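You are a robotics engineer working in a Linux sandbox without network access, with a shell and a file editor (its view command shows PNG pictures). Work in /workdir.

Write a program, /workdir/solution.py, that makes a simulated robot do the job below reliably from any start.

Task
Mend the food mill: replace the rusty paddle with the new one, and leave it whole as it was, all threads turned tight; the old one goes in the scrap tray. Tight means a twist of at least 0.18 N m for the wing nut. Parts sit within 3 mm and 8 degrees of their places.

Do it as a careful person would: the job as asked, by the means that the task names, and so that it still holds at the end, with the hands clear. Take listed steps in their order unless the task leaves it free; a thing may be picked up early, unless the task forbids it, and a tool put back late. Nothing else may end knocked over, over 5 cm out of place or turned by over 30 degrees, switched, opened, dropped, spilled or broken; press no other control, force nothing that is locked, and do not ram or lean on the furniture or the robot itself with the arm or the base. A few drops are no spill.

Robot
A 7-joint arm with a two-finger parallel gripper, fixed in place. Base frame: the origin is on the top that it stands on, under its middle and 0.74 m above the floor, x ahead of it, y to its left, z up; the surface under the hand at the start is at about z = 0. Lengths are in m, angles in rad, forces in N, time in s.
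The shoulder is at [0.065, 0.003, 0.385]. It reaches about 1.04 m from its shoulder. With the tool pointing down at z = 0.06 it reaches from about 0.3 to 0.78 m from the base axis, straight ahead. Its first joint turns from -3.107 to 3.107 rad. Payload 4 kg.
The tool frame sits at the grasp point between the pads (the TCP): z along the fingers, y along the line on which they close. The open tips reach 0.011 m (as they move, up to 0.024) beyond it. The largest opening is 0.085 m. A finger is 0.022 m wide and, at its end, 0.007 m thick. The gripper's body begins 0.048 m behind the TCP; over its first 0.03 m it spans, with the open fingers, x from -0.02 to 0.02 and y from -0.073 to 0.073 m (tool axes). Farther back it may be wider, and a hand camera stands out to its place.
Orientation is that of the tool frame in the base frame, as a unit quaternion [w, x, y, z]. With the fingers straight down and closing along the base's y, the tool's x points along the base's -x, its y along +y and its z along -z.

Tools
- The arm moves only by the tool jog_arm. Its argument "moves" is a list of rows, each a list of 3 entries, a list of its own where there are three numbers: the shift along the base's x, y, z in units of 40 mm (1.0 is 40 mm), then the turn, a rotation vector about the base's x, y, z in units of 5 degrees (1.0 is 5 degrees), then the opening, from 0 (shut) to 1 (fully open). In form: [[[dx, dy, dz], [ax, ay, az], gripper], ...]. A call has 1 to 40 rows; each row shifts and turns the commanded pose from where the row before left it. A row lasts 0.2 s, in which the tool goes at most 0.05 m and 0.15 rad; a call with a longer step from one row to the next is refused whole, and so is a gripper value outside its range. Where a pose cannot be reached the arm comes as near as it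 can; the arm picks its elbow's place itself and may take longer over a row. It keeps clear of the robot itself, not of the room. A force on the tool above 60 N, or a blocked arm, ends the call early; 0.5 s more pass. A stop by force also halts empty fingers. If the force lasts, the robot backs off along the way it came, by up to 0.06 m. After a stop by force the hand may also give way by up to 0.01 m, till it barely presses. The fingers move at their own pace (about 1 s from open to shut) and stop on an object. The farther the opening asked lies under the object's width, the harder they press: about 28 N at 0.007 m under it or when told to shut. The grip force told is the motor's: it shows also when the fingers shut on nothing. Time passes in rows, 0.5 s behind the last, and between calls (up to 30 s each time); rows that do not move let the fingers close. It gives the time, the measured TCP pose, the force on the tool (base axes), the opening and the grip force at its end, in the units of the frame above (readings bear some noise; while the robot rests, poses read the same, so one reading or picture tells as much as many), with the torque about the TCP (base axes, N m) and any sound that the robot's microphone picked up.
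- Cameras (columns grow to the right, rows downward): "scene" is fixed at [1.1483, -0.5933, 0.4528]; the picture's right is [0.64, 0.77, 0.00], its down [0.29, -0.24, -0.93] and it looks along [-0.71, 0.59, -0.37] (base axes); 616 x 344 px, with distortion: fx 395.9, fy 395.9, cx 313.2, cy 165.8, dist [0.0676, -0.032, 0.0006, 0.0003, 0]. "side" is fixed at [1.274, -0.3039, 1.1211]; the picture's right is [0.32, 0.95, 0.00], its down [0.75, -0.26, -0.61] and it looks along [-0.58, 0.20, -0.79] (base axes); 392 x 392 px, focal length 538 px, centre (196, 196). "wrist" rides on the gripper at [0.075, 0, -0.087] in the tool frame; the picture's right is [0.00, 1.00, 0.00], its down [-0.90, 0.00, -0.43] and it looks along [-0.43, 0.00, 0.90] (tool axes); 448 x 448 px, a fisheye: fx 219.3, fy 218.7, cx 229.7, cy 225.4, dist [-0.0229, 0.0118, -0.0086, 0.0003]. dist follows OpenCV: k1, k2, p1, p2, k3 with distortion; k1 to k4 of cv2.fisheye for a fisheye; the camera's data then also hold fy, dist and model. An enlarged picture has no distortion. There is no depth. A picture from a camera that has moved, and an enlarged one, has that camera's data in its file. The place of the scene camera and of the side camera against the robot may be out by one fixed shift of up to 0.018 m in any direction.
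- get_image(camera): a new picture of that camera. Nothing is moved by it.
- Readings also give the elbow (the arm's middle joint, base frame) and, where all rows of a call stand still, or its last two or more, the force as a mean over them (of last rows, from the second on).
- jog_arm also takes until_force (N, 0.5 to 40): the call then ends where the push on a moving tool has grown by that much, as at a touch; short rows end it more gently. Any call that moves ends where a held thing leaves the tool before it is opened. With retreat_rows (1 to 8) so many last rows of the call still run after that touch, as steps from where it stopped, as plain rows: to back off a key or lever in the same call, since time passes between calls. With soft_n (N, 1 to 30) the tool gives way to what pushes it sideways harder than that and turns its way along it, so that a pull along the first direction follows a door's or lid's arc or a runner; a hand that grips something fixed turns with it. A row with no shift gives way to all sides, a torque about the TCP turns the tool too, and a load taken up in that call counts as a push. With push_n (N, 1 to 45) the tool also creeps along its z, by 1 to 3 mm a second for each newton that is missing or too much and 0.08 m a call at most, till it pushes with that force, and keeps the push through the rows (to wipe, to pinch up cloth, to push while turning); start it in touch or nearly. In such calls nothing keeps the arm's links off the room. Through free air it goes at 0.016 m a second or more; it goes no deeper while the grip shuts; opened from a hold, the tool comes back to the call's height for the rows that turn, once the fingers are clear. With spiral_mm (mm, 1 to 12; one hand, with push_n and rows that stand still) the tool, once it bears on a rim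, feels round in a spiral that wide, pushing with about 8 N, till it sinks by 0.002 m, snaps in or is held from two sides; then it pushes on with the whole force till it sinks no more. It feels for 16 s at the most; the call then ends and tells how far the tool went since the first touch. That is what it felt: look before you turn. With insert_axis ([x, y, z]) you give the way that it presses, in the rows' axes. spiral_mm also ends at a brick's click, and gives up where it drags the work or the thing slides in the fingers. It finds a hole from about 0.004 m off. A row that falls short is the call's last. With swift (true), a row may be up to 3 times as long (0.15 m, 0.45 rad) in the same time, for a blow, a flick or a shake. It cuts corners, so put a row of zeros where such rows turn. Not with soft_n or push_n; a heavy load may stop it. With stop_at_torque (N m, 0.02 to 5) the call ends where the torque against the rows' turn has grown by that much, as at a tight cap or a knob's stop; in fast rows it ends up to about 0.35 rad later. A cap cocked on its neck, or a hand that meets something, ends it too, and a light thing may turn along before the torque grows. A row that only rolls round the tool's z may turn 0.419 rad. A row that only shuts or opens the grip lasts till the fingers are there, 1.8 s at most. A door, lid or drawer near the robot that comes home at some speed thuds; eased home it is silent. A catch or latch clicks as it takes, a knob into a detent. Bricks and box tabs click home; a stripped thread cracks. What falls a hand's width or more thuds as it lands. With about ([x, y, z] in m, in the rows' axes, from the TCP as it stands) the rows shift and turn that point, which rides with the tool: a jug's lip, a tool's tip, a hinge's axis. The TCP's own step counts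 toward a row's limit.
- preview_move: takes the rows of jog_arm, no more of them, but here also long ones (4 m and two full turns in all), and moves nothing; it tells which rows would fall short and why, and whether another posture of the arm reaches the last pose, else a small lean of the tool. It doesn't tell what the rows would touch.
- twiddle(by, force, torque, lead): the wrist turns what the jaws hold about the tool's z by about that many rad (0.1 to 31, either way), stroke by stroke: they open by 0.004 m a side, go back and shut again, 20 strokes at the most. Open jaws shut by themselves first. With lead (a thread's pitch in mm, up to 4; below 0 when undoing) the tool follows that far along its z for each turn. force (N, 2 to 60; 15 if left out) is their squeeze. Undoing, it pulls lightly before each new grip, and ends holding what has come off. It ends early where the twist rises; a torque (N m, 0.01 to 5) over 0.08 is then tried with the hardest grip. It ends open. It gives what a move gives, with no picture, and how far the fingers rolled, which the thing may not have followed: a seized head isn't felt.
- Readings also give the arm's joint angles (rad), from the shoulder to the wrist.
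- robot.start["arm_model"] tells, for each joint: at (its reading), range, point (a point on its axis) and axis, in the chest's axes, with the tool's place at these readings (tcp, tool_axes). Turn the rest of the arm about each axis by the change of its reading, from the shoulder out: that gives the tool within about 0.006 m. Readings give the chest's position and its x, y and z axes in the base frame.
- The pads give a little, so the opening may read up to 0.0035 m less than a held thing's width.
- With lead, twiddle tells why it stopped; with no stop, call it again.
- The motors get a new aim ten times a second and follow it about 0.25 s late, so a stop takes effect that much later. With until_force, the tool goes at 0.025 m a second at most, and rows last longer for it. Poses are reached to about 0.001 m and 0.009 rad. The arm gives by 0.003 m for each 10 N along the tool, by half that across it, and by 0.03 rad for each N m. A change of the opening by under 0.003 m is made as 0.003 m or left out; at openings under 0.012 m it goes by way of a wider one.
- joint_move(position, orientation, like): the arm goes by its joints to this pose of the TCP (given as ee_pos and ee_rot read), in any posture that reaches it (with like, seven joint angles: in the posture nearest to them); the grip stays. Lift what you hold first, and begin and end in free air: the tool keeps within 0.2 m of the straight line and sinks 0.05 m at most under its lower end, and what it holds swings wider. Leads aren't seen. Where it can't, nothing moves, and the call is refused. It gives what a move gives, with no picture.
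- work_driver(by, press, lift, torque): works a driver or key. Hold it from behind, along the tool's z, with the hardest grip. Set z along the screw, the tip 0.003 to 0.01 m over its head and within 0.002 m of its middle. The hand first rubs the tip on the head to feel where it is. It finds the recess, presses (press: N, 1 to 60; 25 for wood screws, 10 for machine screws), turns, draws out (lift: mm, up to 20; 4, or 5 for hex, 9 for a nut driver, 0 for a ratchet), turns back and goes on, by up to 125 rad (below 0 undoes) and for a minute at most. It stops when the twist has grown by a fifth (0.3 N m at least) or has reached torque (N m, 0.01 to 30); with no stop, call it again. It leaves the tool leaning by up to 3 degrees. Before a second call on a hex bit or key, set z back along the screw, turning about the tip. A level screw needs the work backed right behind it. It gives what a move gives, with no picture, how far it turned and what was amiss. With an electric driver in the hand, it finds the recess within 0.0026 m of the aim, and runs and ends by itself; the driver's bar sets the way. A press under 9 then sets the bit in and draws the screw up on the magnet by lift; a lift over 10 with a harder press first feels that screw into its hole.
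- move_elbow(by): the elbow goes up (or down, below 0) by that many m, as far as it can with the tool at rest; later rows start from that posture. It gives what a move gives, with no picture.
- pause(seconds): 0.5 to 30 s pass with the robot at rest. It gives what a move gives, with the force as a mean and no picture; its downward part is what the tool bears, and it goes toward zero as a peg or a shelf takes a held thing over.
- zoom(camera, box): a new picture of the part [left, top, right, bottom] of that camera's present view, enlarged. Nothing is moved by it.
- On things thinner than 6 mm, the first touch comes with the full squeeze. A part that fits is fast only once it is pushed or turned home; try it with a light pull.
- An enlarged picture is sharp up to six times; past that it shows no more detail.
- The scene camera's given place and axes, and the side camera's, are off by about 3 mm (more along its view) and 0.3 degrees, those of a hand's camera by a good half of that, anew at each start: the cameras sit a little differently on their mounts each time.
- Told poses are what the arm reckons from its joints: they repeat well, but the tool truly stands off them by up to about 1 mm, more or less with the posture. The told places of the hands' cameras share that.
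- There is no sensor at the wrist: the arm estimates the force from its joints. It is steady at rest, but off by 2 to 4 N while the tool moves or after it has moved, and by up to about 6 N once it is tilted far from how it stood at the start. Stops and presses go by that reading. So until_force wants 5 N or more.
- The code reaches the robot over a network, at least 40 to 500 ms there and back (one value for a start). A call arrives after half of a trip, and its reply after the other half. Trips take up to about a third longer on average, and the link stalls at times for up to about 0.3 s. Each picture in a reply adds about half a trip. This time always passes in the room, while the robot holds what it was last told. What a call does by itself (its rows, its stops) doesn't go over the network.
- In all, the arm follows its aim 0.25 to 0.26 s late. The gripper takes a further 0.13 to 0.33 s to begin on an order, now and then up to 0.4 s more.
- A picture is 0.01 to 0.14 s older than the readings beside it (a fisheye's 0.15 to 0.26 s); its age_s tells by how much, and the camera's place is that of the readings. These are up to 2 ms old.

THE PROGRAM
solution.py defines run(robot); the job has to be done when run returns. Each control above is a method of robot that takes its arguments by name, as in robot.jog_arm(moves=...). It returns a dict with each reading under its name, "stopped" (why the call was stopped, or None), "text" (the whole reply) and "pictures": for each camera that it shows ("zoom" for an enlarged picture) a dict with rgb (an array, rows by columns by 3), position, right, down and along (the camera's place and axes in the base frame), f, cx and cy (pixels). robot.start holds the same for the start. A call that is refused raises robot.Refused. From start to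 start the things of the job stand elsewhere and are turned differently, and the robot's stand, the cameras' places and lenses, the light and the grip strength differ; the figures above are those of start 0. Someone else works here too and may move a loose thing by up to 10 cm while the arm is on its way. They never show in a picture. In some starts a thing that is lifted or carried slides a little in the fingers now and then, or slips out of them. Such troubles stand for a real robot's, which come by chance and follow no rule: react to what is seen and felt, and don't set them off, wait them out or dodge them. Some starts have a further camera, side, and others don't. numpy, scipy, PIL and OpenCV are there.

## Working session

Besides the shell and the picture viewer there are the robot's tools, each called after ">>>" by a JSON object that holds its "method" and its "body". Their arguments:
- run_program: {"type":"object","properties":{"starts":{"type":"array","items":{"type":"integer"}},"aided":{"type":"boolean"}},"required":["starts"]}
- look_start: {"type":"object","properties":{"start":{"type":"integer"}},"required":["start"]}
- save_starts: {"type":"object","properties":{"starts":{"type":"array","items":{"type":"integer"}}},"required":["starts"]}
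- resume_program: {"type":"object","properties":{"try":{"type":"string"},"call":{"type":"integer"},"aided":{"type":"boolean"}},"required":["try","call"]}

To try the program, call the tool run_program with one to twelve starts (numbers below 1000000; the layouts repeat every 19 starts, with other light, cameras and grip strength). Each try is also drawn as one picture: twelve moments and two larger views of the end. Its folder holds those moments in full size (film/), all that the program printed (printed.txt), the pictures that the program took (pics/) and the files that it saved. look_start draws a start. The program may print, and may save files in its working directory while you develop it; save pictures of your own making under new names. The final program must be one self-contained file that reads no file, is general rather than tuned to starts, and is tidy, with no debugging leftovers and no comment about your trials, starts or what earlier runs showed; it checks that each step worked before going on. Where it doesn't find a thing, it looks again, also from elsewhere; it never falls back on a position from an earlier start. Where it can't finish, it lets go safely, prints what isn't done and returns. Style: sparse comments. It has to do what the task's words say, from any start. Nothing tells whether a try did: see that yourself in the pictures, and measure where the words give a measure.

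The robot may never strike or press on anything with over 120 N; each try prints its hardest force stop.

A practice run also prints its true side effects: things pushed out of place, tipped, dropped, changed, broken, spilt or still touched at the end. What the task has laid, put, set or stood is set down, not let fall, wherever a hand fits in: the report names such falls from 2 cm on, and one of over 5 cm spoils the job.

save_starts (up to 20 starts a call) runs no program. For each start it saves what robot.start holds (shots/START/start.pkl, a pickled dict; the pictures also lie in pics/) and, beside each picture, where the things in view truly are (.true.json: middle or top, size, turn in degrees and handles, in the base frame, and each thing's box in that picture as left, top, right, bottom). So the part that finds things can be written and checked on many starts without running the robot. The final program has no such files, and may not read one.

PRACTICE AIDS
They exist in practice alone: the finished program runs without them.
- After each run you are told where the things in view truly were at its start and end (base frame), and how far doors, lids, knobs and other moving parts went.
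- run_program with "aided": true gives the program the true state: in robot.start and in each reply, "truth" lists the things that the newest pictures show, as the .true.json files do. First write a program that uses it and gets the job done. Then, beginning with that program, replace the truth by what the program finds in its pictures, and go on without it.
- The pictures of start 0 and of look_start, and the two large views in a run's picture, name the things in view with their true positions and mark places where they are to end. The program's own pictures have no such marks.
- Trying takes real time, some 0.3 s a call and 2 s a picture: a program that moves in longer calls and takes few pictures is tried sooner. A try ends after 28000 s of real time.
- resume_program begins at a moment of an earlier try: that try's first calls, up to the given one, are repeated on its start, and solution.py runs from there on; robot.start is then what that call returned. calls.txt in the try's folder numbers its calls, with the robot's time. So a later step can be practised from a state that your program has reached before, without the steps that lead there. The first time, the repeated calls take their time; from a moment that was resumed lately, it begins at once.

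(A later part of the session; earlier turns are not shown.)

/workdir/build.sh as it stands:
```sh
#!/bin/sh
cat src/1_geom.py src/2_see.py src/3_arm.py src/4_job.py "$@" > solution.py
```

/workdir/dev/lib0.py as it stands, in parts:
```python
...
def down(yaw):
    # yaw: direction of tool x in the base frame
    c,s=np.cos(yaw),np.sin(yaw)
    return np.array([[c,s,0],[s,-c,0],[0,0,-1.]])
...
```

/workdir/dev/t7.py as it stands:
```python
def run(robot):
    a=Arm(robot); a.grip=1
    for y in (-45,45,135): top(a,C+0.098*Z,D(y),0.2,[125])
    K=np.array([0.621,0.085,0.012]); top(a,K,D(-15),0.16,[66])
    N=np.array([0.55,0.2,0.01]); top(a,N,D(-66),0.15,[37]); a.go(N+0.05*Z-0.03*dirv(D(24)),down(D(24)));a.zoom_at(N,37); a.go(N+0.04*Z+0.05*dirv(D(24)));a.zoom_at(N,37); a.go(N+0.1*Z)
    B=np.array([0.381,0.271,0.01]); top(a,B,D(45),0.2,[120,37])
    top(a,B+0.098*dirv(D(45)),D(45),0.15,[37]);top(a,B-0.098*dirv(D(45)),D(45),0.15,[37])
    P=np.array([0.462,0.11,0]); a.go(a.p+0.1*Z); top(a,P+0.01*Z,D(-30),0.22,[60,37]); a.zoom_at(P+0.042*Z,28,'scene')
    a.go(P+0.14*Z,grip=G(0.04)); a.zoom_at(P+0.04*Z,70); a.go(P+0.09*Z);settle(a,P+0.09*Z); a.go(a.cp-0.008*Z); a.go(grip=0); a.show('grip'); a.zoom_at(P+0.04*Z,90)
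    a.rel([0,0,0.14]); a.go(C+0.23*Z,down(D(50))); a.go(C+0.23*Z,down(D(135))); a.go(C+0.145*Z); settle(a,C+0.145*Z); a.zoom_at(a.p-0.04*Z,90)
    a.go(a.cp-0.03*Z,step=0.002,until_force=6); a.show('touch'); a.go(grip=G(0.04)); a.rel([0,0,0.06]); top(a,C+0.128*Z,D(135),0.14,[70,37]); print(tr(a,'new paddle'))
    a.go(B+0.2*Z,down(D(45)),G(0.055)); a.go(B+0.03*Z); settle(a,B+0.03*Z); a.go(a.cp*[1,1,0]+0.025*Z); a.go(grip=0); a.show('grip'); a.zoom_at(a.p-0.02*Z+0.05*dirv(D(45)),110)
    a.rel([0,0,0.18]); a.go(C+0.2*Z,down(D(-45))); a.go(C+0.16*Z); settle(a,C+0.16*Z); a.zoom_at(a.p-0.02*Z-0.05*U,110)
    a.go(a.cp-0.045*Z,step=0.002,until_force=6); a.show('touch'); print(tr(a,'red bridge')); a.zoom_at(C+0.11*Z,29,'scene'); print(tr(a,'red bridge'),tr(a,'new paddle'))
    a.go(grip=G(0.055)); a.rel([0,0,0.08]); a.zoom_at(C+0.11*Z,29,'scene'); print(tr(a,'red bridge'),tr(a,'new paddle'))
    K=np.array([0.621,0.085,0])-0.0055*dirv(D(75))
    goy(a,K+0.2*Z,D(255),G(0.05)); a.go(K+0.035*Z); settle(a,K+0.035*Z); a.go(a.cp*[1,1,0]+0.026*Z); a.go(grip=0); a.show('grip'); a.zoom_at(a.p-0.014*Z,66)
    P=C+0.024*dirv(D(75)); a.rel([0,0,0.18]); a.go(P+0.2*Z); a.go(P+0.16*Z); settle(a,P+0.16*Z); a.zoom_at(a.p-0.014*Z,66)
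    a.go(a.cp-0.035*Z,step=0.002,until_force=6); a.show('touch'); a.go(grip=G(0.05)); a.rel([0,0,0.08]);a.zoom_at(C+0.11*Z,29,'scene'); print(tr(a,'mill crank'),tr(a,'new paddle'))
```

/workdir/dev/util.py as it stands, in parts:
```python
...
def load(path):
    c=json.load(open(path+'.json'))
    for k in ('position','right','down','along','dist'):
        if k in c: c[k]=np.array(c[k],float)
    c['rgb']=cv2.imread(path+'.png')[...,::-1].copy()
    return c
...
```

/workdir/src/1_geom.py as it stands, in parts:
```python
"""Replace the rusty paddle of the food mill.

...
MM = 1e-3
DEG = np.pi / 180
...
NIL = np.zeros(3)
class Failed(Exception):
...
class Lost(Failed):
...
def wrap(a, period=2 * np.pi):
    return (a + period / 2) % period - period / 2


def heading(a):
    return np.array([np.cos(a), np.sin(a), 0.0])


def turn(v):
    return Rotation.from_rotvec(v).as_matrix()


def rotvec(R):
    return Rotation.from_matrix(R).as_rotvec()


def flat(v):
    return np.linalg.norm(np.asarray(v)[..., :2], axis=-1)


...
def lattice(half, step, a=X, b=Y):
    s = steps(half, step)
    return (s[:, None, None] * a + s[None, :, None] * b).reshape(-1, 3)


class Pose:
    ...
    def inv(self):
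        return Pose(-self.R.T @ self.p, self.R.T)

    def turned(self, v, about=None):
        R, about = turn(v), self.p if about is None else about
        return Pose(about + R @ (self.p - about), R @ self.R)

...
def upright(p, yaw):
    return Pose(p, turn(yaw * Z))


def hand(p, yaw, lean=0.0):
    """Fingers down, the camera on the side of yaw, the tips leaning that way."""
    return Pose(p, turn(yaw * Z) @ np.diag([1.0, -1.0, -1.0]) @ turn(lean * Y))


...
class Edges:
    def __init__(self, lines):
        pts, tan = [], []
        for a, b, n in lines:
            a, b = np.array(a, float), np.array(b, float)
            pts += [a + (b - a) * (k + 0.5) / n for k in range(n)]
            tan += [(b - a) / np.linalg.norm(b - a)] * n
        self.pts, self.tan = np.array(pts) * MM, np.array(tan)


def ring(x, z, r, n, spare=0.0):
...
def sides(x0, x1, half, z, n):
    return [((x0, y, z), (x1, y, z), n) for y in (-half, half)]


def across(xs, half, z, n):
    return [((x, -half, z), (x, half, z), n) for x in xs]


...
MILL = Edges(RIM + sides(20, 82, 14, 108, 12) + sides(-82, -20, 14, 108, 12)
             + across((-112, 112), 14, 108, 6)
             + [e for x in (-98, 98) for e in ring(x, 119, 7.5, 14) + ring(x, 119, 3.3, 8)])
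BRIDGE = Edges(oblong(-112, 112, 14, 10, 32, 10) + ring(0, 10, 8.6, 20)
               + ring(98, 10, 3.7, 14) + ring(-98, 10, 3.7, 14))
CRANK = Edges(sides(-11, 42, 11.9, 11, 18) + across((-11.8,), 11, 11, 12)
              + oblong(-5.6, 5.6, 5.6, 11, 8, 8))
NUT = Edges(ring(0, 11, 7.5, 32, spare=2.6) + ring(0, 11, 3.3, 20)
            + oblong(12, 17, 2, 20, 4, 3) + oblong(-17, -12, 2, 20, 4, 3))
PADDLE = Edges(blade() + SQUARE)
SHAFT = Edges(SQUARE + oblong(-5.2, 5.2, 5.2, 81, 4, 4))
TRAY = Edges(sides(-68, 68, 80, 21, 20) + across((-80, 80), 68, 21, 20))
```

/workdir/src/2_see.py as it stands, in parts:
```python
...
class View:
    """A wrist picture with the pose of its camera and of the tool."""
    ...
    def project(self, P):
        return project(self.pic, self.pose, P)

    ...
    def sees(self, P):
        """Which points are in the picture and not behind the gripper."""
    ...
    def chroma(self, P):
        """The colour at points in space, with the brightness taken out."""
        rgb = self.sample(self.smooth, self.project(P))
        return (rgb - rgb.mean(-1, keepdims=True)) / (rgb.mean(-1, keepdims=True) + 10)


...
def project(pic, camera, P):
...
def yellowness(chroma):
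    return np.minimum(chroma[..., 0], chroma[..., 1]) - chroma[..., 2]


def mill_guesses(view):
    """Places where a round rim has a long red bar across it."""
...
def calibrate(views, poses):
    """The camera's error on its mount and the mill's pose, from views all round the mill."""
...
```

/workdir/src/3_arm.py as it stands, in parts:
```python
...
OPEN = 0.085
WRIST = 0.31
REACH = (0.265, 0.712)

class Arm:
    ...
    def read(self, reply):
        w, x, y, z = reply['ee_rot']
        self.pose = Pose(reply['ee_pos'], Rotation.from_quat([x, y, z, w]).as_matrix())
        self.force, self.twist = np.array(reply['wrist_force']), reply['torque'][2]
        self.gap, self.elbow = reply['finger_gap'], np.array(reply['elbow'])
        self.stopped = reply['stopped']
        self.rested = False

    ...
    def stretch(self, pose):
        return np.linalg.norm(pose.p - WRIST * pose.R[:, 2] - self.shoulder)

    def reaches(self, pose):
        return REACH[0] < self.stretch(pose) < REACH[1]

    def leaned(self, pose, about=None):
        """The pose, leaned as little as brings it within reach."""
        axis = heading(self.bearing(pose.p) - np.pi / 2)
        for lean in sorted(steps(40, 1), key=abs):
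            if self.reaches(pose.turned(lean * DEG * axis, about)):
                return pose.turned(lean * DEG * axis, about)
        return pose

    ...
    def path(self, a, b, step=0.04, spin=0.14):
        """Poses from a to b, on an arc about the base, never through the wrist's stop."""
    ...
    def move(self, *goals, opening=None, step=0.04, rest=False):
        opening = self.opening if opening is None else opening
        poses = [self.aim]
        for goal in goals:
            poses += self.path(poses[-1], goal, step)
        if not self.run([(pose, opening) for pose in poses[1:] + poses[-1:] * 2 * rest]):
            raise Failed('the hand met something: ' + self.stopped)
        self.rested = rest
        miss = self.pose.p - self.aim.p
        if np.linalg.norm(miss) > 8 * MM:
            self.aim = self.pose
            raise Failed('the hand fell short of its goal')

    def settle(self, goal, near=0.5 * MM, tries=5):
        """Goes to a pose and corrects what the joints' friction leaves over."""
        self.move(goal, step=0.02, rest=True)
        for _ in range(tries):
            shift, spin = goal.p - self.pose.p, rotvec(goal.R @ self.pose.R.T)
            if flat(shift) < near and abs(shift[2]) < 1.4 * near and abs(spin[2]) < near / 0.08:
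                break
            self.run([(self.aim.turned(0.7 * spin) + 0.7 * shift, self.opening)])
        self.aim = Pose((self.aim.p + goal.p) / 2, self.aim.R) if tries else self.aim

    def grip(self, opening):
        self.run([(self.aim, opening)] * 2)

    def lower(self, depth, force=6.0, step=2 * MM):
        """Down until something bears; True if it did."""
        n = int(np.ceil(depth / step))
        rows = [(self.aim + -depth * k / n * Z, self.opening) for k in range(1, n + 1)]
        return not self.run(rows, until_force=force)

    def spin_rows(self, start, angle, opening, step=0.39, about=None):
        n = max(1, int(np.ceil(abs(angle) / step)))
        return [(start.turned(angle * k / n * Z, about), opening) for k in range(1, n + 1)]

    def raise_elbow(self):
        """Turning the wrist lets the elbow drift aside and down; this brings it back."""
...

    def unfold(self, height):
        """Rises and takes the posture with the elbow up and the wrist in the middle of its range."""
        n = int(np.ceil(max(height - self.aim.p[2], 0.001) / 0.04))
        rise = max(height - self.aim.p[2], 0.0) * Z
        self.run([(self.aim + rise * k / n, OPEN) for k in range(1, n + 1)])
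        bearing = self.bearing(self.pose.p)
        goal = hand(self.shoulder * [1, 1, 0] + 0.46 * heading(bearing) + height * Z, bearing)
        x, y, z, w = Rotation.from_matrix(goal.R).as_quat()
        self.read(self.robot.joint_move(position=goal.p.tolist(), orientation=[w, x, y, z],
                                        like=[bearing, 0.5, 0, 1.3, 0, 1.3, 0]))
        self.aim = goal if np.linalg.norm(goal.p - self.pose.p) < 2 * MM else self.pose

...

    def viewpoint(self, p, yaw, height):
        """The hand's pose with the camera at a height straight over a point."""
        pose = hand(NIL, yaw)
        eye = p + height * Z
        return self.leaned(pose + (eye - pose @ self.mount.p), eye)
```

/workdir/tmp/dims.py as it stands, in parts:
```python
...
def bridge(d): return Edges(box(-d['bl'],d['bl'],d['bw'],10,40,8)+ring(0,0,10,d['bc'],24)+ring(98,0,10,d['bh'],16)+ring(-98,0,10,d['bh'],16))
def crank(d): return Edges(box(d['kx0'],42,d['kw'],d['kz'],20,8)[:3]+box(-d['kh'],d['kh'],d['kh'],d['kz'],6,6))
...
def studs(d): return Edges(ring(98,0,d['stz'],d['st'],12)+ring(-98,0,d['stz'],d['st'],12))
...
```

View /workdir/tmp/a.png

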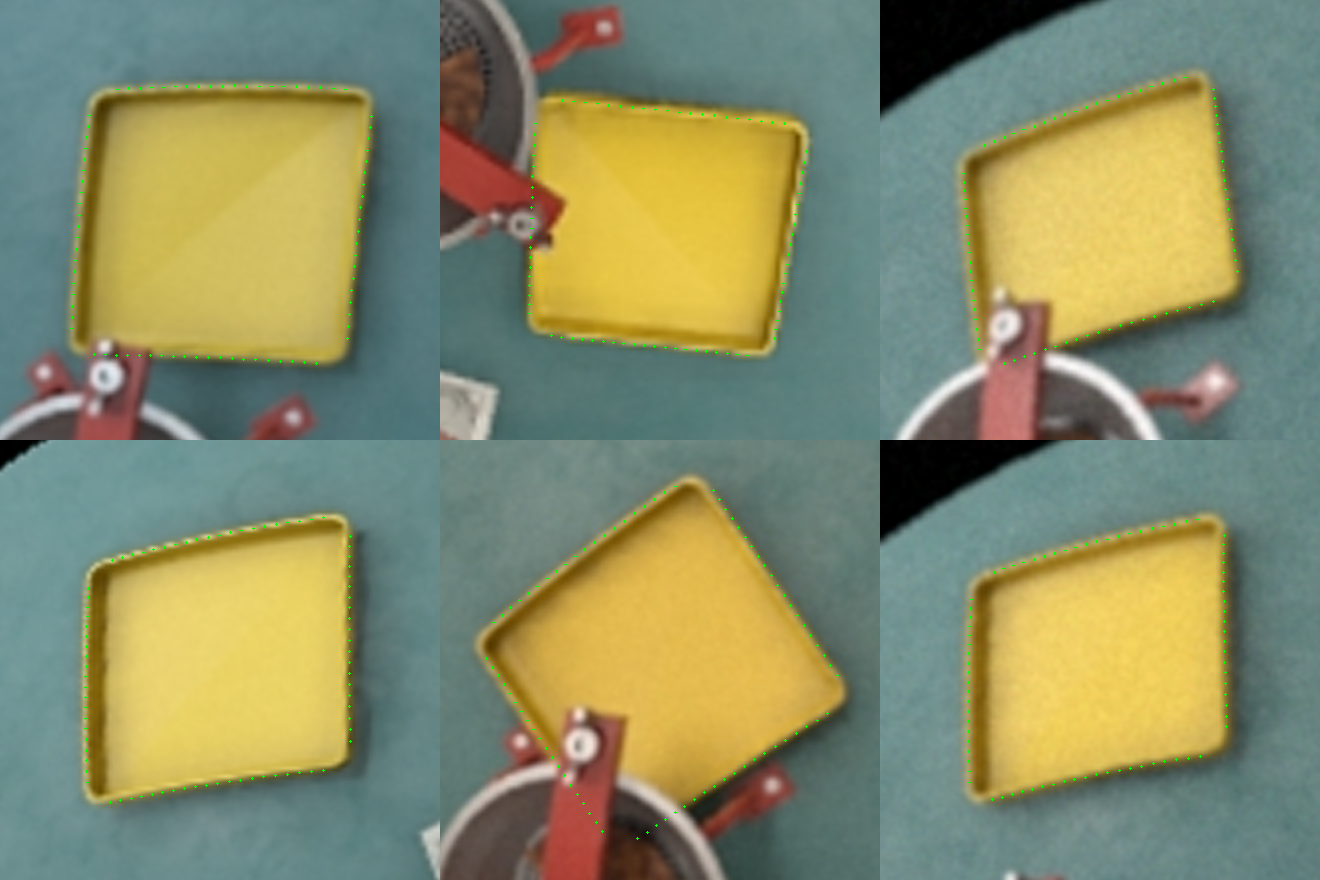

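```bash
cd /workdir; python - <<'E'
import re
p='src/1_geom.py'; s=open(p).read()
s=s.replace("TRAY = Edges(sides(-68, 68, 80, 21, 20) + across((-80, 80), 68, 21, 20))","TRAY = Edges(sides(-66, 66, 78.5, 22, 20) + across((-78.5, 78.5), 66, 22, 20))")
s=s.replace("""        self.pts, self.tan = np.array(pts) * MM, np.array(tan)
""","""        self.pts, self.tan = np.array(pts) * MM, np.array(tan)
        self.radius = flat(self.pts).max()
""")
s=s.replace("""def hand(p, yaw, lean=0.0):""","""def level(pose):
    return upright(pose.p, pose.yaw)


def near(a, b, distance, angle):
    return np.linalg.norm(a.p - b.p) < distance and np.linalg.norm(rotvec(a.R @ b.R.T)) < angle


def hand(p, yaw, lean=0.0):""")
if not s.endswith('\n'): s+='\n'
open(p,'w').write(s)

p='src/3_arm.py'; s=open(p).read()
old=s[s.index("    def unfold(self"):s.index("    def viewpoint(self")]
new='''    def overlook(self, bearing, radius=0.5):
        return hand(self.shoulder * [1, 1, 0] + radius * heading(bearing) + HIGH * Z, bearing)

    def unfold(self):
        """Rises and takes the posture with the elbow up and the wrist in the middle of its range."""
        self.move(self.aim + max(HIGH - self.aim.p[2], MM) * Z, opening=OPEN)
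        bearing = self.bearing(self.pose.p)
        for swing, radius in ((0, 0.46), (0.3, 0.52), (-0.3, 0.52), (0, 0.6)):
            if self.joints[1] > 0:
                break
            goal = self.overlook(bearing + swing, radius)
            x, y, z, w = Rotation.from_matrix(goal.R).as_quat()
            try:
                self.read(self.robot.joint_move(position=goal.p.tolist(), orientation=[w, x, y, z],
                                                like=[bearing + swing, 0.5, 0, 1.3, 0, 1.3, 0]))
            except self.robot.Refused:
                continue
            self.aim = self.pose
        self.raise_elbow()

    def look(self, points=None, margin=0.0):
        """A wrist picture, enlarged to just hold the points if there are any."""
        if not self.rested:
            self.run([(self.aim, self.opening)])
            self.rested = True
        size = self.lens['rgb'].shape[1]
        half = size
        if points is not None:
            around = np.asarray(points)[:, None] + margin * np.array([X, -X, Y, -Y])
            uv = project(self.lens, self.pose @ self.mount, around.reshape(-1, 3))
            half = max(np.ptp(uv, axis=0).max() / 2, size / 12)
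        if half > 0.27 * size:
            pic = self.robot.get_image(camera='wrist')['pictures']['wrist']
        else:
            middle = ((uv.min(0) + uv.max(0)) / 2).clip(half + 20, size - half - 20)
            box = np.rint(np.r_[middle - half, middle + half]).astype(int).tolist()
            pic = self.robot.zoom(camera='wrist', box=box)['pictures']['zoom']
        return View(pic, self.mount, self.error, self.gap)

'''
s=s.replace(old,new)
s=s.replace("REACH = (0.265, 0.712)","REACH = (0.265, 0.714)\nHIGH = 0.42")
s=s.replace("""        self.stopped = reply['stopped']""","""        self.joints, self.stopped = reply['joint angles'], reply['stopped']""")
s=s.replace("""        for goal in goals:
            poses += self.path(poses[-1], goal, step)
""","""        for goal in goals:
            poses += poses[-1:] * (len(poses) > 1) + self.path(poses[-1], goal, step)
""")
s=s.replace("""    def settle(self, goal, near=0.5 * MM, tries=5):""","""    def settle(self, goal, within=0.5 * MM):""")
s=s.replace("for _ in range(tries):\n            shift, spin","for _ in range(5):\n            shift, spin")
s=s.replace("if flat(shift) < near and abs(shift[2]) < 1.4 * near and abs(spin[2]) < near / 0.08:","if flat(shift) < within and abs(shift[2]) < 1.4 * within and abs(spin[2]) < within / 0.08:")
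s=s.replace("self.aim = Pose((self.aim.p + goal.p) / 2, self.aim.R) if tries else self.aim","self.aim = Pose((self.aim.p + goal.p) / 2, self.aim.R)")
open(p,'w').write(s.rstrip('\n')+'\n')
s=open('src/2_see.py').read(); open('src/2_see.py','w').write(s.rstrip('\n')+'\n')
E
cat > src/4_job.py <<'E'


# The table and the things on it

CELL = 4 * MM
TALL = 0.29


class Table:
    """A map of where the top is bare and where something tall may stand."""

    def __init__(self, middle, views):
        self.middle = middle
        self.size = len(steps(0.68, CELL))
        self.cells = (middle + lattice(0.68, CELL)).reshape(self.size, self.size, 3)
        around = self.cells[abs(flat(self.cells - middle) - 0.19) < 0.06][::23]
        c = np.concatenate([view.chroma(around[view.sees(around)]) for view in views])
        alike = np.linalg.norm(c[:, None] - c, axis=2) < 0.06
        self.colour = c[alike[alike.sum(1).argmax()]].mean(0)
        self.free = self.tall = None

    def bare(self, view, P):
        c = view.chroma(P)
        share = c @ self.colour / (self.colour @ self.colour)
        off = np.linalg.norm(c - share[..., None] * self.colour, axis=-1)
        return view.sees(P) & (share > 0.45) & (off < 0.6 * np.linalg.norm(self.colour))

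    def covered(self, views):
        return ~np.any([self.bare(view, self.cells) for view in views], 0)

    def under(self, posts):
        return np.any([flat(self.cells - post[:3]) < post[3] for post in posts], 0)

    def blobs(self, mask):
        """The connected patches of a mask, each as a mask."""
        n, labels = cv2.connectedComponents(mask.astype(np.uint8))
        return [labels == k for k in range(1, n)]

    def chart(self, views, posts):
        """What covers the top widely and is none of the posts counts as tall."""
        covered = self.covered(views)
        disc = cv2.getStructuringElement(cv2.MORPH_ELLIPSE, (9, 9))
        rest = cv2.morphologyEx((covered & ~self.under(posts)).astype(np.uint8), cv2.MORPH_OPEN, disc)
        tall = np.any([b for b in self.blobs(rest) if b.sum() * CELL ** 2 > 0.016], 0)
        self.free, self.tall = (cv2.distanceTransform((~m).astype(np.uint8), cv2.DIST_L2, 5) * CELL
                                for m in (covered, tall))

    def at(self, distances, P):
        i = (np.rint((np.asarray(P) - self.middle) / CELL).astype(int) + self.size // 2)
        i = i.clip(0, self.size - 1)
        return distances[i[..., 0], i[..., 1]]


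class Thing:
    """Posts are upright cylinders that hold the thing: x, the top's z and the radius, in mm."""

    def __init__(self, name, model, period, posts, width=0, grasps=()):
        self.name, self.model, self.period = name, model, period * DEG
        self.own_posts = np.array([[x, 0, z, r] for x, z, r in posts]) * MM
        self.width, self.opening = width * MM, (width + 29) * MM
        self.grasps = [(cost + 2 * abs(lean), hand(MM * np.array(p), yaw * DEG, lean))
                       for cost, p, yaw in grasps for lean in steps(30, 3) * DEG]
        self.pose = None

    def posts(self, pose=None):
        return np.c_[(pose or self.pose) @ self.own_posts[:, :3], self.own_posts[:, 3]]


def new_paddle(name):
    return Thing(name, PADDLE, 360, [(0, 22, 51), (0, 84, 9)], 16,
                 [(cost, (0, 0, z), yaw) for cost, z in ((0, 72), (0.2, 81)) for yaw in range(0, 360, 15)])


def new_nut(name):
    return Thing(name, NUT, 180, [(0, 20, 18)], 17, [(0, (0, 0, 25.5), yaw) for yaw in (0, 180)])


def hand_balls(opening):
    """Spheres that hold the fingers, the gripper's body and the camera, in the tool frame."""
    half = opening / MM / 2
    balls = [(0, 0, -100, 48), (75, 0, -95, 28)]
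    for side in (-1, 1):
        balls += [(0, side * (half + 4), 10, 12), (0, side * (half + 18), -20, 16), (0, side * 52, -66, 22)]
    return np.array(balls) * MM


# The job

PIN, RIM_TOP, BRIDGE_TOP, SHOULDER, THREAD_TOP = 0.044, 0.098, 0.108, 0.112, 0.114
STUD = 0.098
PITCH = MM
HOVER = 0.06


class Job:
    def __init__(self, robot):
        self.arm = Arm(robot)
        self.mill = Thing('mill', MILL, 180, [(0, 100, 88), (98, 128, 17), (-98, 128, 17), (0, 30, 135)])
        self.tray = Thing('scrap tray', TRAY, 90, [(0, 22, 112)])
        self.crank = Thing('crank', CRANK, 360, [(0, 11, 15), (28, 11, 15), (57, 48, 13)], 24,
                           [(0, (24, 0, 26), 180), (0.5, (24, 0, 26), 0)])
        self.bridge = Thing('bridge', BRIDGE, 180, [(x, 10, 17) for x in range(-98, 99, 28)], 28,
                            [(0, (0, 0, 25.5), yaw) for yaw in (0, 180)])
        self.nuts = [new_nut('first wing nut'), new_nut('second wing nut')]
        self.old, self.new = new_paddle('rusty paddle'), new_paddle('new paddle')
        self.things = [self.mill, self.tray, self.crank, self.bridge, self.old, self.new] + self.nuts
        self.table = None
        self.held = self.hold = None
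        self.studs, self.home = [], {}

    # Getting about

    def posts(self, *but):
        return np.concatenate([t.posts() for t in self.things if t.pose is not None and t not in but])

    def crowding(self, pose, opening, posts):
        """How much the hand at a pose lacks of 2 cm of room."""
        balls = hand_balls(opening)
        P, r = pose @ balls[:, :3], balls[:, 3]
        aside = (flat(P[:, None] - posts[:, :3]) - posts[:, 3]).clip(0)
        room = np.hypot(aside, (P[:, None, 2] - posts[:, 2]).clip(0)) - r[:, None]
        tall = self.table.at(self.table.tall, P) - r
        return (0.02 - room).clip(0).sum() + (0.02 - tall).clip(0).sum()

    def travel(self, goal, opening=None):
        """Up, across and down, high enough for what stands on the way."""
        arm = self.arm
        hang = 0.035 + (max(self.hold.p[2] - 0.025, 0.0) if self.held else 0.0)
        floor = self.posts(self.held)[:, 2].max()
        way = [pose.p for pose in arm.path(arm.aim, goal)]
        if self.table.at(self.table.tall, way).min() < 0.115:
            floor = TALL
        stops = [arm.leaned(pose + (floor + hang - pose.p[2]) * Z)
                 for pose in (arm.aim, goal) if pose.p[2] < floor + hang]
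        if flat(goal.p - arm.aim.p) < 0.01 and near(Pose(NIL, goal.R), Pose(NIL, arm.aim.R), 1, 12 * DEG):
            stops = []
        arm.move(*stops, goal, opening=opening, rest=True)
        arm.raise_elbow()

    def rise(self, by, step=0.02):
        self.arm.move(self.arm.aim + by * Z, step=step, rest=True)

    # Looking

    def overview(self, p):
        """Wide pictures from high up, on both sides of a point and over it."""
        arm, views = self.arm, []
        bearings = arm.bearing(p) + np.array([-0.45, 0, 0.45])
        arm.move(arm.leaned(arm.aim + (HIGH - arm.aim.p[2]) * Z))
        for bearing in bearings[::1 if arm.bearing(arm.aim.p) < bearings[1] else -1]:
            arm.move(arm.overlook(bearing), rest=True)
            views.append(arm.look())
        return views

    def find_mill(self):
        arm = self.arm
        ahead = arm.bearing(arm.pose.p)
        for swing in (0, -0.6, 0.6, -1.2, 1.2, -1.8, 1.8):
            arm.move(arm.overlook(np.clip(ahead + swing, -2.3, 2.3)), rest=True)
            if any(self.measure_mill(guess) for _, guess in mill_guesses(arm.look())):
                return
        raise Failed('the mill is nowhere to be seen')

    def measure_mill(self, mill):
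        """Views from all round give the mill's pose and how the camera sits on the hand."""
        arm, views, poses = self.arm, [], []
        shifts = (lattice(0.016, 2 * MM) + steps(6 * MM, 3 * MM)[:, None, None] * Z).reshape(-1, 3)
        for roll, height in ((0, 0.32), (-120, 0.22), (0, 0.21), (120, 0.22)):
            arm.move(arm.leaned(hand(mill.p + height * Z, arm.bearing(mill.p) + roll * DEG)), rest=True)
            view = arm.look(mill @ MILL.pts, 0.01)
            score, pose = view.match(MILL, [mill.turned(a * DEG * Z) for a in steps(6, 2)], shifts,
                                     2 * MM, (5, 5, 5, 0.2, 0.2, 3))
            if score < 0.5:
                arm.move(arm.leaned(arm.aim + (HIGH - height) * Z))
                return False
            mill = upright(pose.p * [1, 1, 0], pose.yaw)
            views.append(view)
            poses.append(pose)
        arm.error, self.mill.pose = calibrate(views, poses)
        return True

    def match(self, view, thing, pose, spread, swing, sunk=0.0):
        """Fits a thing that is up to spread aside, swing turned and sunk higher or lower."""
        step = np.clip(max(spread / 10, thing.model.radius / 60), MM, 4 * MM)
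        angles = steps(min(swing, thing.period / 2), step / thing.model.radius)
        shifts = (lattice(spread, step) + steps(sunk, step)[:, None, None] * Z).reshape(-1, 3)
        aside, tilt = max(spread / MM, 0.3), 4 if pose.p[2] > 0.03 else 0.3
        return view.match(thing.model, [pose.turned(a * Z) for a in angles], shifts, step,
                          (aside, aside, max(sunk / MM, 0.3), tilt, tilt, 10))

    def sight(self, thing, spread=5 * MM, swing=8 * DEG, sunk=0.0):
        """Looks from where the hand is and takes the thing's pose if it shows."""
        view = self.arm.look(thing.pose @ thing.model.pts, spread + sunk + 4 * MM)
        score, pose = self.match(view, thing, thing.pose, spread, swing, sunk)
        if score > 0.5:
            thing.pose = pose
        return score > 0.5

    def peer(self, p, height, yaw=None):
        """Puts the camera over a point."""
        arm = self.arm
        yaw = arm.bearing(p) if yaw is None else arm.bearing(p) + wrap(yaw - arm.bearing(p), np.pi)
        self.travel(arm.viewpoint(p, yaw, height), OPEN if self.held is None else None)

    def find_tray(self, views):
        cells = self.table.cells + 0.01 * Z
        yellow = np.any([v.sees(cells) & (yellowness(v.chroma(cells)) > 0.35) for v in views], 0)
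        for blob in sorted(self.table.blobs(yellow), key=lambda b: -b.sum())[:2]:
            guess = Pose(self.table.cells[blob].mean(0))
            score, pose = max((self.match(v, self.tray, guess, 0.04, np.pi) for v in views
                               if v.sees(guess.p)), key=lambda f: f[0], default=(0, None))
            if score > 0.45 and blob.sum() * CELL ** 2 > 0.006:
                self.tray.pose = pose
                return True
        return False

    def hunt(self, part, views=None):
        """Looks closely at whatever lies on the table unexplained, the likeliest first."""
        table = self.table
        last = self.mill.pose if part.pose is None else part.pose
        for swing in (0, 0.25, -0.25):
            views = views or self.overview(turn(swing * Z) @ last.p)
            self.find_tray(views)
            known = table.under(self.posts(part) + 6 * MM * np.array([0, 0, 0, 1])) | (table.tall < 0.01)
            blobs = [table.cells[b] for b in table.blobs(table.covered(views) & ~known)]
            blobs = [b for b in blobs if 0.05 < len(b) * (CELL / part.model.radius) ** 2 < 8]
            for blob in sorted(blobs, key=lambda b: flat(b.mean(0) - last.p) - 1e-3 * len(b))[:5]:
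                part.pose = upright(blob.mean(0), last.yaw)
                self.peer(part.pose.p, 0.27)
                if self.sight(part, 0.04, np.pi) and self.sight(part):
                    return
            views = None
        part.pose = last
        raise Failed(f'the {part.name} is nowhere to be seen')

    def survey(self):
        arm = self.arm
        arm.unfold()
        self.find_mill()
        mill = self.mill.pose
        for swing in (0, 0.25, -0.25):
            views = self.overview(turn(swing * Z) @ mill.p)
            self.table = Table(mill.p, views)
            if self.find_tray(views):
                break
        else:
            raise Failed('the scrap tray is nowhere to be seen')
        self.table.chart(views, self.posts())
        self.crank.pose, self.bridge.pose = mill + SHOULDER * Z, mill + RIM_TOP * Z
        self.hunt(self.new, views)
        for nut, side in zip(self.nuts, (1, -1)):
            nut.pose = mill @ Pose([side * STUD, 0, BRIDGE_TOP])
            self.study(nut, 0.19, 3 * MM, np.pi)
            self.studs.append(nut.pose.p * [1, 1, 0])
        self.study(self.crank, 0.21, 3 * MM, np.pi)
        along = self.studs[0] - self.studs[1]
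        self.mill.pose = upright(np.mean(self.studs, 0), np.arctan2(along[1], along[0]))
        self.bridge.pose = self.mill.pose + RIM_TOP * Z
        self.home = {self.bridge: self.bridge.pose, self.crank: level(self.crank.pose)}

    def study(self, thing, height, spread, swing):
        """Measures a thing of the mill from straight above."""
        for side in (0, 90, 45, 135):
            self.peer(thing.pose.p, height, self.mill.pose.yaw + side * DEG)
            if self.sight(thing, spread, swing):
                return
        raise Failed(f'the {thing.name} is not where it should be')

    def gauge(self):
        """Measures how the held part sits in the fingers."""
        arm, part = self.arm, self.held
        for slide, pitch in ((2 * MM, 0), (12 * MM, 16), (24 * MM, 32)):
            pose = arm.pose @ self.hold
            view = arm.look(pose @ part.model.pts, slide + 4 * MM)
            x, y, z = arm.pose.R.T
            step = max(MM, slide / 10)
            rolls = steps(30 * bool(pitch) * (part.width < 0.02), 5)
            poses = [pose.turned(b * DEG * pose.R[:, 2]).turned(a * DEG * y, arm.pose.p + 0.015 * z)
                     for a in steps(pitch, 4) for b in rolls]
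            score, pose = view.match(part.model, poses, lattice(slide, step, x, z), step,
                                     (3, 0.7, 3, 0.7, 4, 4), arm.pose.R)
            if score > 0.55:
                self.hold = arm.pose.inv() @ pose
                return
        if abs(arm.gap - part.width) > 4 * MM:
            raise Lost(f'the {part.name} is not in the fingers')

    # Choosing places and grasps

    def berths(self, part):
        """Free spots of the table near the mill, the best for each heading of the part."""
        arm, table = self.arm, self.table
        spots = table.cells[::3, ::3].reshape(-1, 3)
        spots = spots[(abs(flat(spots - arm.shoulder) - 0.49) < 0.13) & (table.at(table.free, spots) > 0.03)]
        ways = self.mill.pose.p + np.linspace(0, 1, 12)[:, None, None] * (spots - self.mill.pose.p)
        penalty = flat(spots - self.mill.pose.p) + 3 * (0.13 - table.at(table.tall, ways).min(0)).clip(0)
        posts = self.posts(part)
        posts[:, 3] += 0.02 * (posts[:, 3] > 0.13)
        found = []
        for yaw in np.arange(0, 360, 30) * DEG:
            own = part.posts(upright(NIL, yaw))
            P = spots[:, None] + own[:, :3]
            apart = (flat(P[:, :, None] - posts[:, :3]) - posts[:, 3]).min(2)
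            room = (np.minimum(apart, table.at(table.free, P)) - own[:, 3]).min(1)
            worth = 8 * room.clip(None, 0.065) - penalty
            if room[worth.argmax()] > 0.02:
                found.append((worth.max(), upright(spots[worth.argmax()], yaw)))
        if not found:
            raise Failed(f'there is no room on the table for the {part.name}')
        best = max(worth for worth, _ in found)
        return [(3 * (best - worth), pose) for worth, pose in found]

    def mill_room(self, P):
        """How far points are beside the bowl and its ears."""
        posts = self.mill.posts()[:3]
        return (flat(np.asarray(P)[..., None, :] - posts[:, :3]) - posts[:, 3]).min(-1)

    def tray_spots(self, part):
        inside = lattice(0.02, 2 * MM)
        spots = self.tray.pose @ inside
        room = np.minimum(0.075 - abs(inside).max(1), self.mill_room(spots))
        spot = spots[(room.clip(None, 0.066) - 0.05 * flat(inside)).argmax()] * [1, 1, 0] + 4 * MM * Z
        return [(0, upright(spot, yaw * DEG)) for yaw in range(0, 360, 15)]

    def strain(self, pose, opening, posts):
        """The cost of a pose of the hand; infinite where the arm can't take it."""
        arm = self.arm
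        if abs(arm.roll(pose)) > 163 * DEG or not arm.reaches(pose):
            return np.inf
        return (0.1 * arm.roll(pose) ** 2 + 40 * self.crowding(pose, opening, posts)
                + 20 * max(arm.stretch(pose) - 0.69, 0) * (pose.tilt > DEG))

    def plan(self, part, goals):
        """The grasp that best suits both the part where it is and one of the goals."""
        posts, rest = self.posts(part), level(part.pose)
        starts = [(cost + self.strain(rest @ grasp, part.opening, posts), grasp)
                  for cost, grasp in part.grasps]
        best, choice = np.inf, None
        for cost, grasp in sorted(starts, key=lambda s: s[0]):
            if cost >= best:
                break
            cost += min(more + self.strain(goal @ grasp, part.opening, posts) for more, goal in goals)
            if cost < best:
                best, choice = cost, grasp
        return choice

    def choose(self, goals):
        """The goal that best suits the way the part is held."""
        arm, posts = self.arm, self.posts(self.held)
        return min(goals, key=lambda g: g[0] + min(
            self.strain(g[1] @ self.hold.inv(), self.held.opening, posts),
            100 + arm.stretch(g[1] @ self.hold.inv()) + (abs(arm.roll(g[1] @ self.hold.inv())) > 2.9)))[1]

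    # Taking and placing

    def take(self, part, goals):
        """Shuts the fingers on a part, after seeing from close by that it is still there."""
        arm = self.arm
        for _ in range(6):
            expected = part.pose
            grasp = self.plan(part, goals(part)) or self.plan(part, self.berths(part))
            if grasp is None:
                raise Failed(f'the {part.name} is out of reach')
            self.travel(arm.leaned(level(part.pose) @ grasp + HOVER * Z), part.opening)
            if not self.sight(part):
                self.hunt(part)
            if not near(part.pose, expected, 8 * MM, 10 * DEG):
                continue
            expected, target = part.pose, level(part.pose) @ grasp
            arm.settle(target + 0.024 * Z, MM)
            if not arm.lower(0.024, 9, 4 * MM):
                arm.settle(target, 0.7 * MM)
                if self.sight(part, 2 * MM, 0.0) and near(part.pose, expected, 3 * MM, 6 * DEG):
                    arm.grip(0.0)
                    if abs(arm.gap - part.width) < 4 * MM:
                        self.held, self.hold = part, arm.pose.inv() @ part.pose
                        return
                    arm.grip(part.opening)
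            self.rise(HOVER)
        raise Failed(f'the fingers find no hold on the {part.name}')

    def lift(self):
        """Straight up off its seat, and out from under the mill's rim if it stands there."""
        arm, part = self.arm, self.held
        self.rise(0.036, 5 * MM)
        p = (arm.pose @ self.hold).p
        if p[2] < 0.07:
            away = (p - self.mill.pose.p) * [1, 1, 0] / flat(p - self.mill.pose.p)
            lack = (part.own_posts[:, 3] + 8 * MM - self.mill_room(part.posts()[:, :3])).max()
            if lack > 0:
                arm.move(arm.aim + 1.3 * lack * away, step=0.01)
        self.gauge()

    def seat(self, goal, above, within):
        """Lowers the held part onto its goal and makes sure that it went all the way down."""
        arm, part = self.arm, self.held
        nudges = [NIL, NIL] + [1.2 * MM * heading(a * DEG) for a in (0, 180, 90, 270)]
        for nudge in nudges:
            self.gauge()
            for height in above:
                arm.settle(arm.leaned((goal + height * Z + nudge) @ self.hold.inv()), within / 3)
            for force in (6, 9):
                arm.lower((arm.pose @ self.hold).p[2] - goal.p[2] + 6 * MM, force)
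                part.pose = arm.pose @ self.hold
                if part.pose.p[2] - goal.p[2] < within + 0.051 * np.sin(part.pose.tilt):
                    return
            self.rise(max(goal.p[2] + above[0] - part.pose.p[2], 4 * MM), 5 * MM)
        raise Failed(f'the {part.name} does not go down to its place')

    def release(self):
        arm, part = self.arm, self.held
        arm.grip(part.opening)
        self.held = None
        self.rise(HOVER, 0.01)

    def bring(self, part, goals, put):
        """Takes a part and puts it at one of its goals; starts over if it is lost or sits badly."""
        for _ in range(5):
            try:
                self.take(part, goals)
                if part in self.nuts and part.pose.p[2] > RIM_TOP:
                    self.unscrew(part)
                self.lift()
                if not np.isfinite(min(self.strain(goal @ self.hold.inv(), 0.0, self.mill.posts())
                                       for _, goal in goals(part))) and part is not self.old:
                    self.set_down(part, self.berths)
                elif put(part, goals):
                    return
            except Lost:
                self.held = None
                self.arm.move(self.arm.aim + 0.02 * Z, opening=part.opening, rest=True)
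                if not self.sight(part):
                    self.hunt(part)
        raise Failed(f'the {part.name} could not be put in its place')

    def hover(self, goals, height):
        goal = self.choose(goals)
        self.travel(self.arm.leaned((goal + height * Z) @ self.hold.inv()))
        return goal

    def set_down(self, part, goals):
        goal = self.hover(goals(part), 0.03)
        self.seat(goal, [0.01], 6 * MM)
        self.release()
        part.pose = upright(part.pose.p * [1, 1, 0], part.pose.yaw)
        if not self.sight(part):
            self.hunt(part)
        return True

    def scrap(self, part, goals):
        for _ in range(4):
            goal, expected = self.hover(goals(part), 0.13), self.tray.pose
            if not self.sight(self.tray, 0.01) and not self.find_tray(self.overview(expected.p)):
                raise Failed('the scrap tray is nowhere to be seen')
            if near(self.tray.pose, expected, 8 * MM, 6 * DEG):
                self.hover(goals(part), 0.035)
                if self.sight(self.tray) and near(self.tray.pose, expected, 8 * MM, 6 * DEG):
                    break
        self.seat(goal, [0.03], 6 * MM)
        self.release()
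        part.pose = upright(part.pose.p * [1, 1, 0] + 4 * MM * Z, part.pose.yaw)
        return self.sight(self.tray, 0.01) and abs(self.tray.pose.inv() @ part.pose.p).max() < 0.04

    def fit(self, part, goals):
        """Puts a part on its pin, studs or square."""
        above = {self.new: [0.02], self.bridge: [0.035, 0.021], self.crank: [0.019]}[part]
        goal = self.hover(goals(part), above[0] + 0.01)
        self.seat(goal, above, 1.6 * MM)
        self.release()
        part.pose = goal
        if not self.sight(part, 3 * MM, 4 * DEG):
            self.hunt(part)
        return near(part.pose, goal, 2.5 * MM, 7 * DEG)

    # The wing nuts

    def regrip(self, nut, sense):
        """Opens, turns back by half a turn, looks how high the nut stands and shuts on it again."""
        arm = self.arm
        axis = min(self.studs, key=lambda s: flat(s - nut.pose.p))
        arm.grip(nut.opening)
        self.held = None
        nut.pose = upright(axis + nut.pose.p[2] * Z, arm.aim.yaw - sense * 20 * DEG)
        arm.run(arm.spin_rows(arm.aim, -sense * np.pi, nut.opening))
        arm.raise_elbow()
        yaw = arm.aim.yaw
        arm.settle(hand(axis + max(BRIDGE_TOP + 0.0255, nut.pose.p[2] + 0.0225) * Z, yaw), 0.7 * MM)
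        self.sight(nut, 0.0, 40 * DEG, 4 * MM)
        arm.grip(0.0)
        if abs(arm.gap - nut.width) > 5 * MM:
            raise Lost(f'the {nut.name} is off its stud')
        self.held, self.hold = nut, arm.pose.inv() @ nut.pose

    def unscrew(self, nut):
        """Half turns till the nut follows a light pull."""
        arm = self.arm
        for _ in range(24):
            angle = max(np.pi / 2 - arm.roll(arm.aim), 0.1)
            arm.run(arm.spin_rows(arm.aim, angle, 0.0))
            nut.pose += PITCH * angle / (2 * np.pi) * Z
            if nut.pose.p[2] > THREAD_TOP - 1.2 * MM:
                start, low = arm.aim, arm.pose.p[2]
                arm.run([(start + 4 * MM * Z, 0.0)] * 2)
                if arm.pose.p[2] - low > 2.5 * MM:
                    self.hold = self.hold @ upright(NIL, -20 * DEG)
                    return
                arm.run([(start, 0.0)])
            self.regrip(nut, 1)
        raise Failed(f'the {nut.name} does not come off')

    def stud_tops(self, nut):
        stud = self.studs[self.nuts.index(nut)]
        return [(0, upright(stud + THREAD_TOP * Z, self.arm.bearing(stud) + a * DEG)) for a in (-40, 140)]

    def screw(self, nut, goals):
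        """Sets a nut on its stud and turns it down till the twist rises with the nut on the bridge."""
        arm = self.arm
        goal = max((g for _, g in goals(nut)), key=lambda g: arm.roll(g @ self.hold.inv()))
        self.hover([(0, goal)], 0.016)
        self.seat(goal, [0.005], 1.2 * MM)
        nut.pose = goal
        arm.run(arm.spin_rows(arm.aim + -MM * Z, -150 * DEG - arm.roll(arm.aim), 0.0, 0.14, goal.p))
        for _ in range(24):
            self.regrip(nut, -1)
            low = nut.pose.p[2] < BRIDGE_TOP + 1.5 * MM
            if self.twist(0.1 if low else 0.2):
                break
            nut.pose += -PITCH / 2 * Z
        else:
            raise Failed(f'the {nut.name} does not get tight')
        arm.grip(nut.opening)
        self.held = None
        nut.pose = upright(nut.pose.p, arm.aim.yaw + 20 * DEG)
        seen = self.sight(nut, 0.0, 40 * DEG, 4 * MM)
        self.rise(HOVER)
        return not seen or nut.pose.p[2] < BRIDGE_TOP + MM

    def twist(self, step):
        """Turns the held nut on to the end of a stroke; True if it came tight."""
        arm = self.arm
        idle = arm.twist
        for _ in range(5):
            angle = -np.pi / 2 - arm.roll(arm.aim)
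            done = arm.run(arm.spin_rows(arm.aim, min(angle, -0.05), 0.0, step), stop_at_torque=0.55)
            if arm.twist - idle > 0.45:
                return True
            if done:
                break
        return False

    # The whole of it

    def take_apart(self):
        self.bring(self.crank, self.berths, self.set_down)
        for nut in self.nuts:
            self.bring(nut, self.berths, self.set_down)
        self.bring(self.bridge, self.berths, self.set_down)
        self.old.pose = upright(self.mill.pose.p + PIN * Z, self.home[self.crank].yaw)
        self.study(self.old, 0.24, 3 * MM, np.pi)
        self.home[self.new] = upright(self.mill.pose.p + PIN * Z, self.old.pose.yaw)

    def homes(self, part):
        return [(0, self.home[part])]

    def steps(self):
        yield 'finding the mill and its parts', self.survey
        yield 'taking the mill apart', self.take_apart
        yield 'the rusty paddle into the scrap tray', lambda: self.bring(self.old, self.tray_spots, self.scrap)
        yield 'the new paddle in', lambda: self.bring(self.new, self.homes, self.fit)
        yield 'the bridge on', lambda: self.bring(self.bridge, self.homes, self.fit)
        for nut in self.nuts:
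            yield f'the {nut.name} tight', lambda n=nut: self.bring(n, self.stud_tops, self.screw)
        yield 'the crank on', lambda: self.bring(self.crank, self.homes, self.fit)

    def withdraw(self):
        arm = self.arm
        if self.held:
            self.set_down(self.held, self.berths)
        arm.move(arm.leaned(arm.aim + max(0.3 - arm.aim.p[2], MM) * Z))


def run(robot):
    job = Job(robot)
    todo = list(job.steps())
    try:
        while todo:
            todo[0][1]()
            todo.pop(0)
        print('The mill is mended.')
    except (Failed, robot.Refused) as trouble:
        print(f'Stopped: {trouble}. Not done: ' + ', '.join(name for name, _ in todo) + '.')
    try:
        job.withdraw()
    except (Failed, robot.Refused) as trouble:
        print(f'The hand could not withdraw: {trouble}.')
E
cat > dev/hooks.py <<'E'


# ---- dev hooks
import time as _time, pickle as _pk
_LOG = open('log.txt', 'w')
_S = dict(clock=0.0, n=0, pics=0, truth={})
def _log(*a):
    print(f"[{_S['n']:4d} {_S['clock']:6.1f}]", *a, file=_LOG, flush=True)
def _fmt(p):
    if p is None: return 'None'
    return f"({p.p[0]*1000:.1f},{p.p[1]*1000:.1f},{p.p[2]*1000:.1f} y{p.yaw/DEG:.1f} t{p.tilt/DEG:.1f})"
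class _Robot:
    def __init__(self, r): self.r = r; self.start = r.start; self.Refused = r.Refused
    def __getattr__(self, k):
        f = getattr(self.r, k)
        def g(**kw):
            _S['n'] += 1
            try: rep = f(**kw)
            except self.Refused as e:
                _log('REFUSED', k, e); raise
            _S['clock'] = rep.get('clock', _S['clock'])
            if rep.get('truth'): _S['truth'] = rep['truth']
            o = {a: b for a, b in kw.items() if a not in ('moves', 'box', 'camera')}
            if 'ee_pos' in rep and (o or rep['stopped'] or 'short' in rep['text']):
                _log('   ', k, o, 'n', len(kw.get('moves', [])), np.round(np.array(rep['ee_pos'])*1000, 1), 'F', np.round(rep['wrist_force'], 1), 'T', rep['torque'][2], 'gap', round(rep['finger_gap']*1000, 1), '|', (rep['stopped'] or '')[:90], '|', ' '.join(l for l in rep['text'].split('\n') if 'short' in l or 'sound' in l or 'heard' in l)[:200])
            return rep
        return g
def _wrap(cls, name, after=None):
    f = getattr(cls, name)
    def g(self, *a, **k):
        names = ' '.join(x.name for x in a if isinstance(x, Thing))
        if not after: _log('>', name, names)
        try: r = f(self, *a, **k)
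        except Failed as e:
            _log('!', name, type(e).__name__, e); raise
        if after: after(self, r, *a, **k)
        return r
    setattr(cls, name, g)
_MODELS = {id(v): k for k, v in list(globals().items()) if isinstance(v, Edges)}
_FITS = []
def _m(self, r, model, *a, **k):
    _log('  match', _MODELS.get(id(model)), f'{r[0]:.2f}', _fmt(r[1]), 'pic', getattr(self, 'n', None))
    _FITS.append((getattr(self, 'n', None), _MODELS.get(id(model)), r[0], r[1].p, r[1].R, self.pose.p, self.pose.R, self.gap))
    _pk.dump(_FITS, open('fits.pkl', 'wb'))
_wrap(View, 'match', _m)
def _l(self, r, *a, **k):
    _S['pics'] += 1; r.n = _S['pics']
_wrap(Arm, 'look', _l)
_wrap(Arm, 'settle', lambda s, r, goal, *a: _log('  settled', np.round((s.pose.p-goal.p)*1000, 2), np.round(rotvec(s.pose.R@goal.R.T)/DEG, 2), 'at', _fmt(goal), 'roll', round(s.roll(goal)/DEG)))
_wrap(Arm, 'grip', lambda s, r, o: _log('  grip', round(o*1000), 'gap', round(s.gap*1000, 1), 'F', np.round(s.force, 1), 'T', s.twist, 'j', np.round(s.joints, 2)))
_wrap(Job, 'gauge', lambda s, r: _log('  hold', np.round(s.hold.p*1000, 2), 'rot', np.round(rotvec(s.hold.R@np.diag([1., -1, -1]))/DEG, 1), 'gap', round(s.arm.gap*1000, 1)))
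_wrap(Job, 'measure_mill', lambda s, r, g: _log('  cal', r, np.round(s.arm.error/np.repeat([MM, DEG], 3), 2), _fmt(s.mill.pose)))
for _n in ('hunt', 'take', 'lift', 'seat', 'release', 'bring', 'set_down', 'scrap', 'fit', 'unscrew', 'screw', 'regrip', 'study', 'withdraw'):
    if hasattr(Job, _n): _wrap(Job, _n)
_run = run
def run(robot):
    t = _time.process_time()
    try: _run(_Robot(robot))
    finally: _log('end; cpu', round(_time.process_time() - t))
E
./build.sh dev/hooks.py; python -c "import ast;ast.parse(open('solution.py').read())"; python - <<'E'
import pickle
d=pickle.load(open('/workdir/shots/0/start.pkl','rb')); print(d.keys())
E
```

```text
dict_keys(['stopped', 'text', 'clock', 'ee_pos', 'ee_rot', 'wrist_force', 'torque', 'finger_gap', 'gripper_force', 'joint angles', 'elbow', 'chest position', 'chest axes', 'pictures', 'arm_model'])
```

```bash
cd /workdir; python - <<'E'
p='src/3_arm.py'; s=open(p).read()
s=s.replace("""            self.aim = self.pose
        self.raise_elbow()
""","""            self.aim = self.pose
        self.run(self.spin_rows(self.aim, -self.joints[6], OPEN))
        self.raise_elbow()
""")
open(p,'w').write(s)
p='src/4_job.py'; s=open(p).read()
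s=s.replace("""                    self.hold = self.hold @ upright(NIL, -20 * DEG)
""","")
s=s.replace("""            if not self.sight(part):
                self.hunt(part)
            if not near(part.pose, expected, 8 * MM, 10 * DEG):
                continue
""","""            if not self.sight(part):
                self.hunt(part)
                continue
            if not near(part.pose, expected, 8 * MM, 10 * DEG):
                continue
""")
s=s.replace("""        last = self.mill.pose if part.pose is None else part.pose
        for swing in (0, 0.25, -0.25):
""","""        last = part.pose or self.mill.pose
        if part.pose:
            self.peer(last.p, 0.24)
            if self.sight(part, 0.02, np.pi) and self.sight(part):
                return
        for swing in (0, 0.25, -0.25):
""")
open(p,'w').write(s)
E
./build.sh dev/hooks.py
```

```text
(no output)
```

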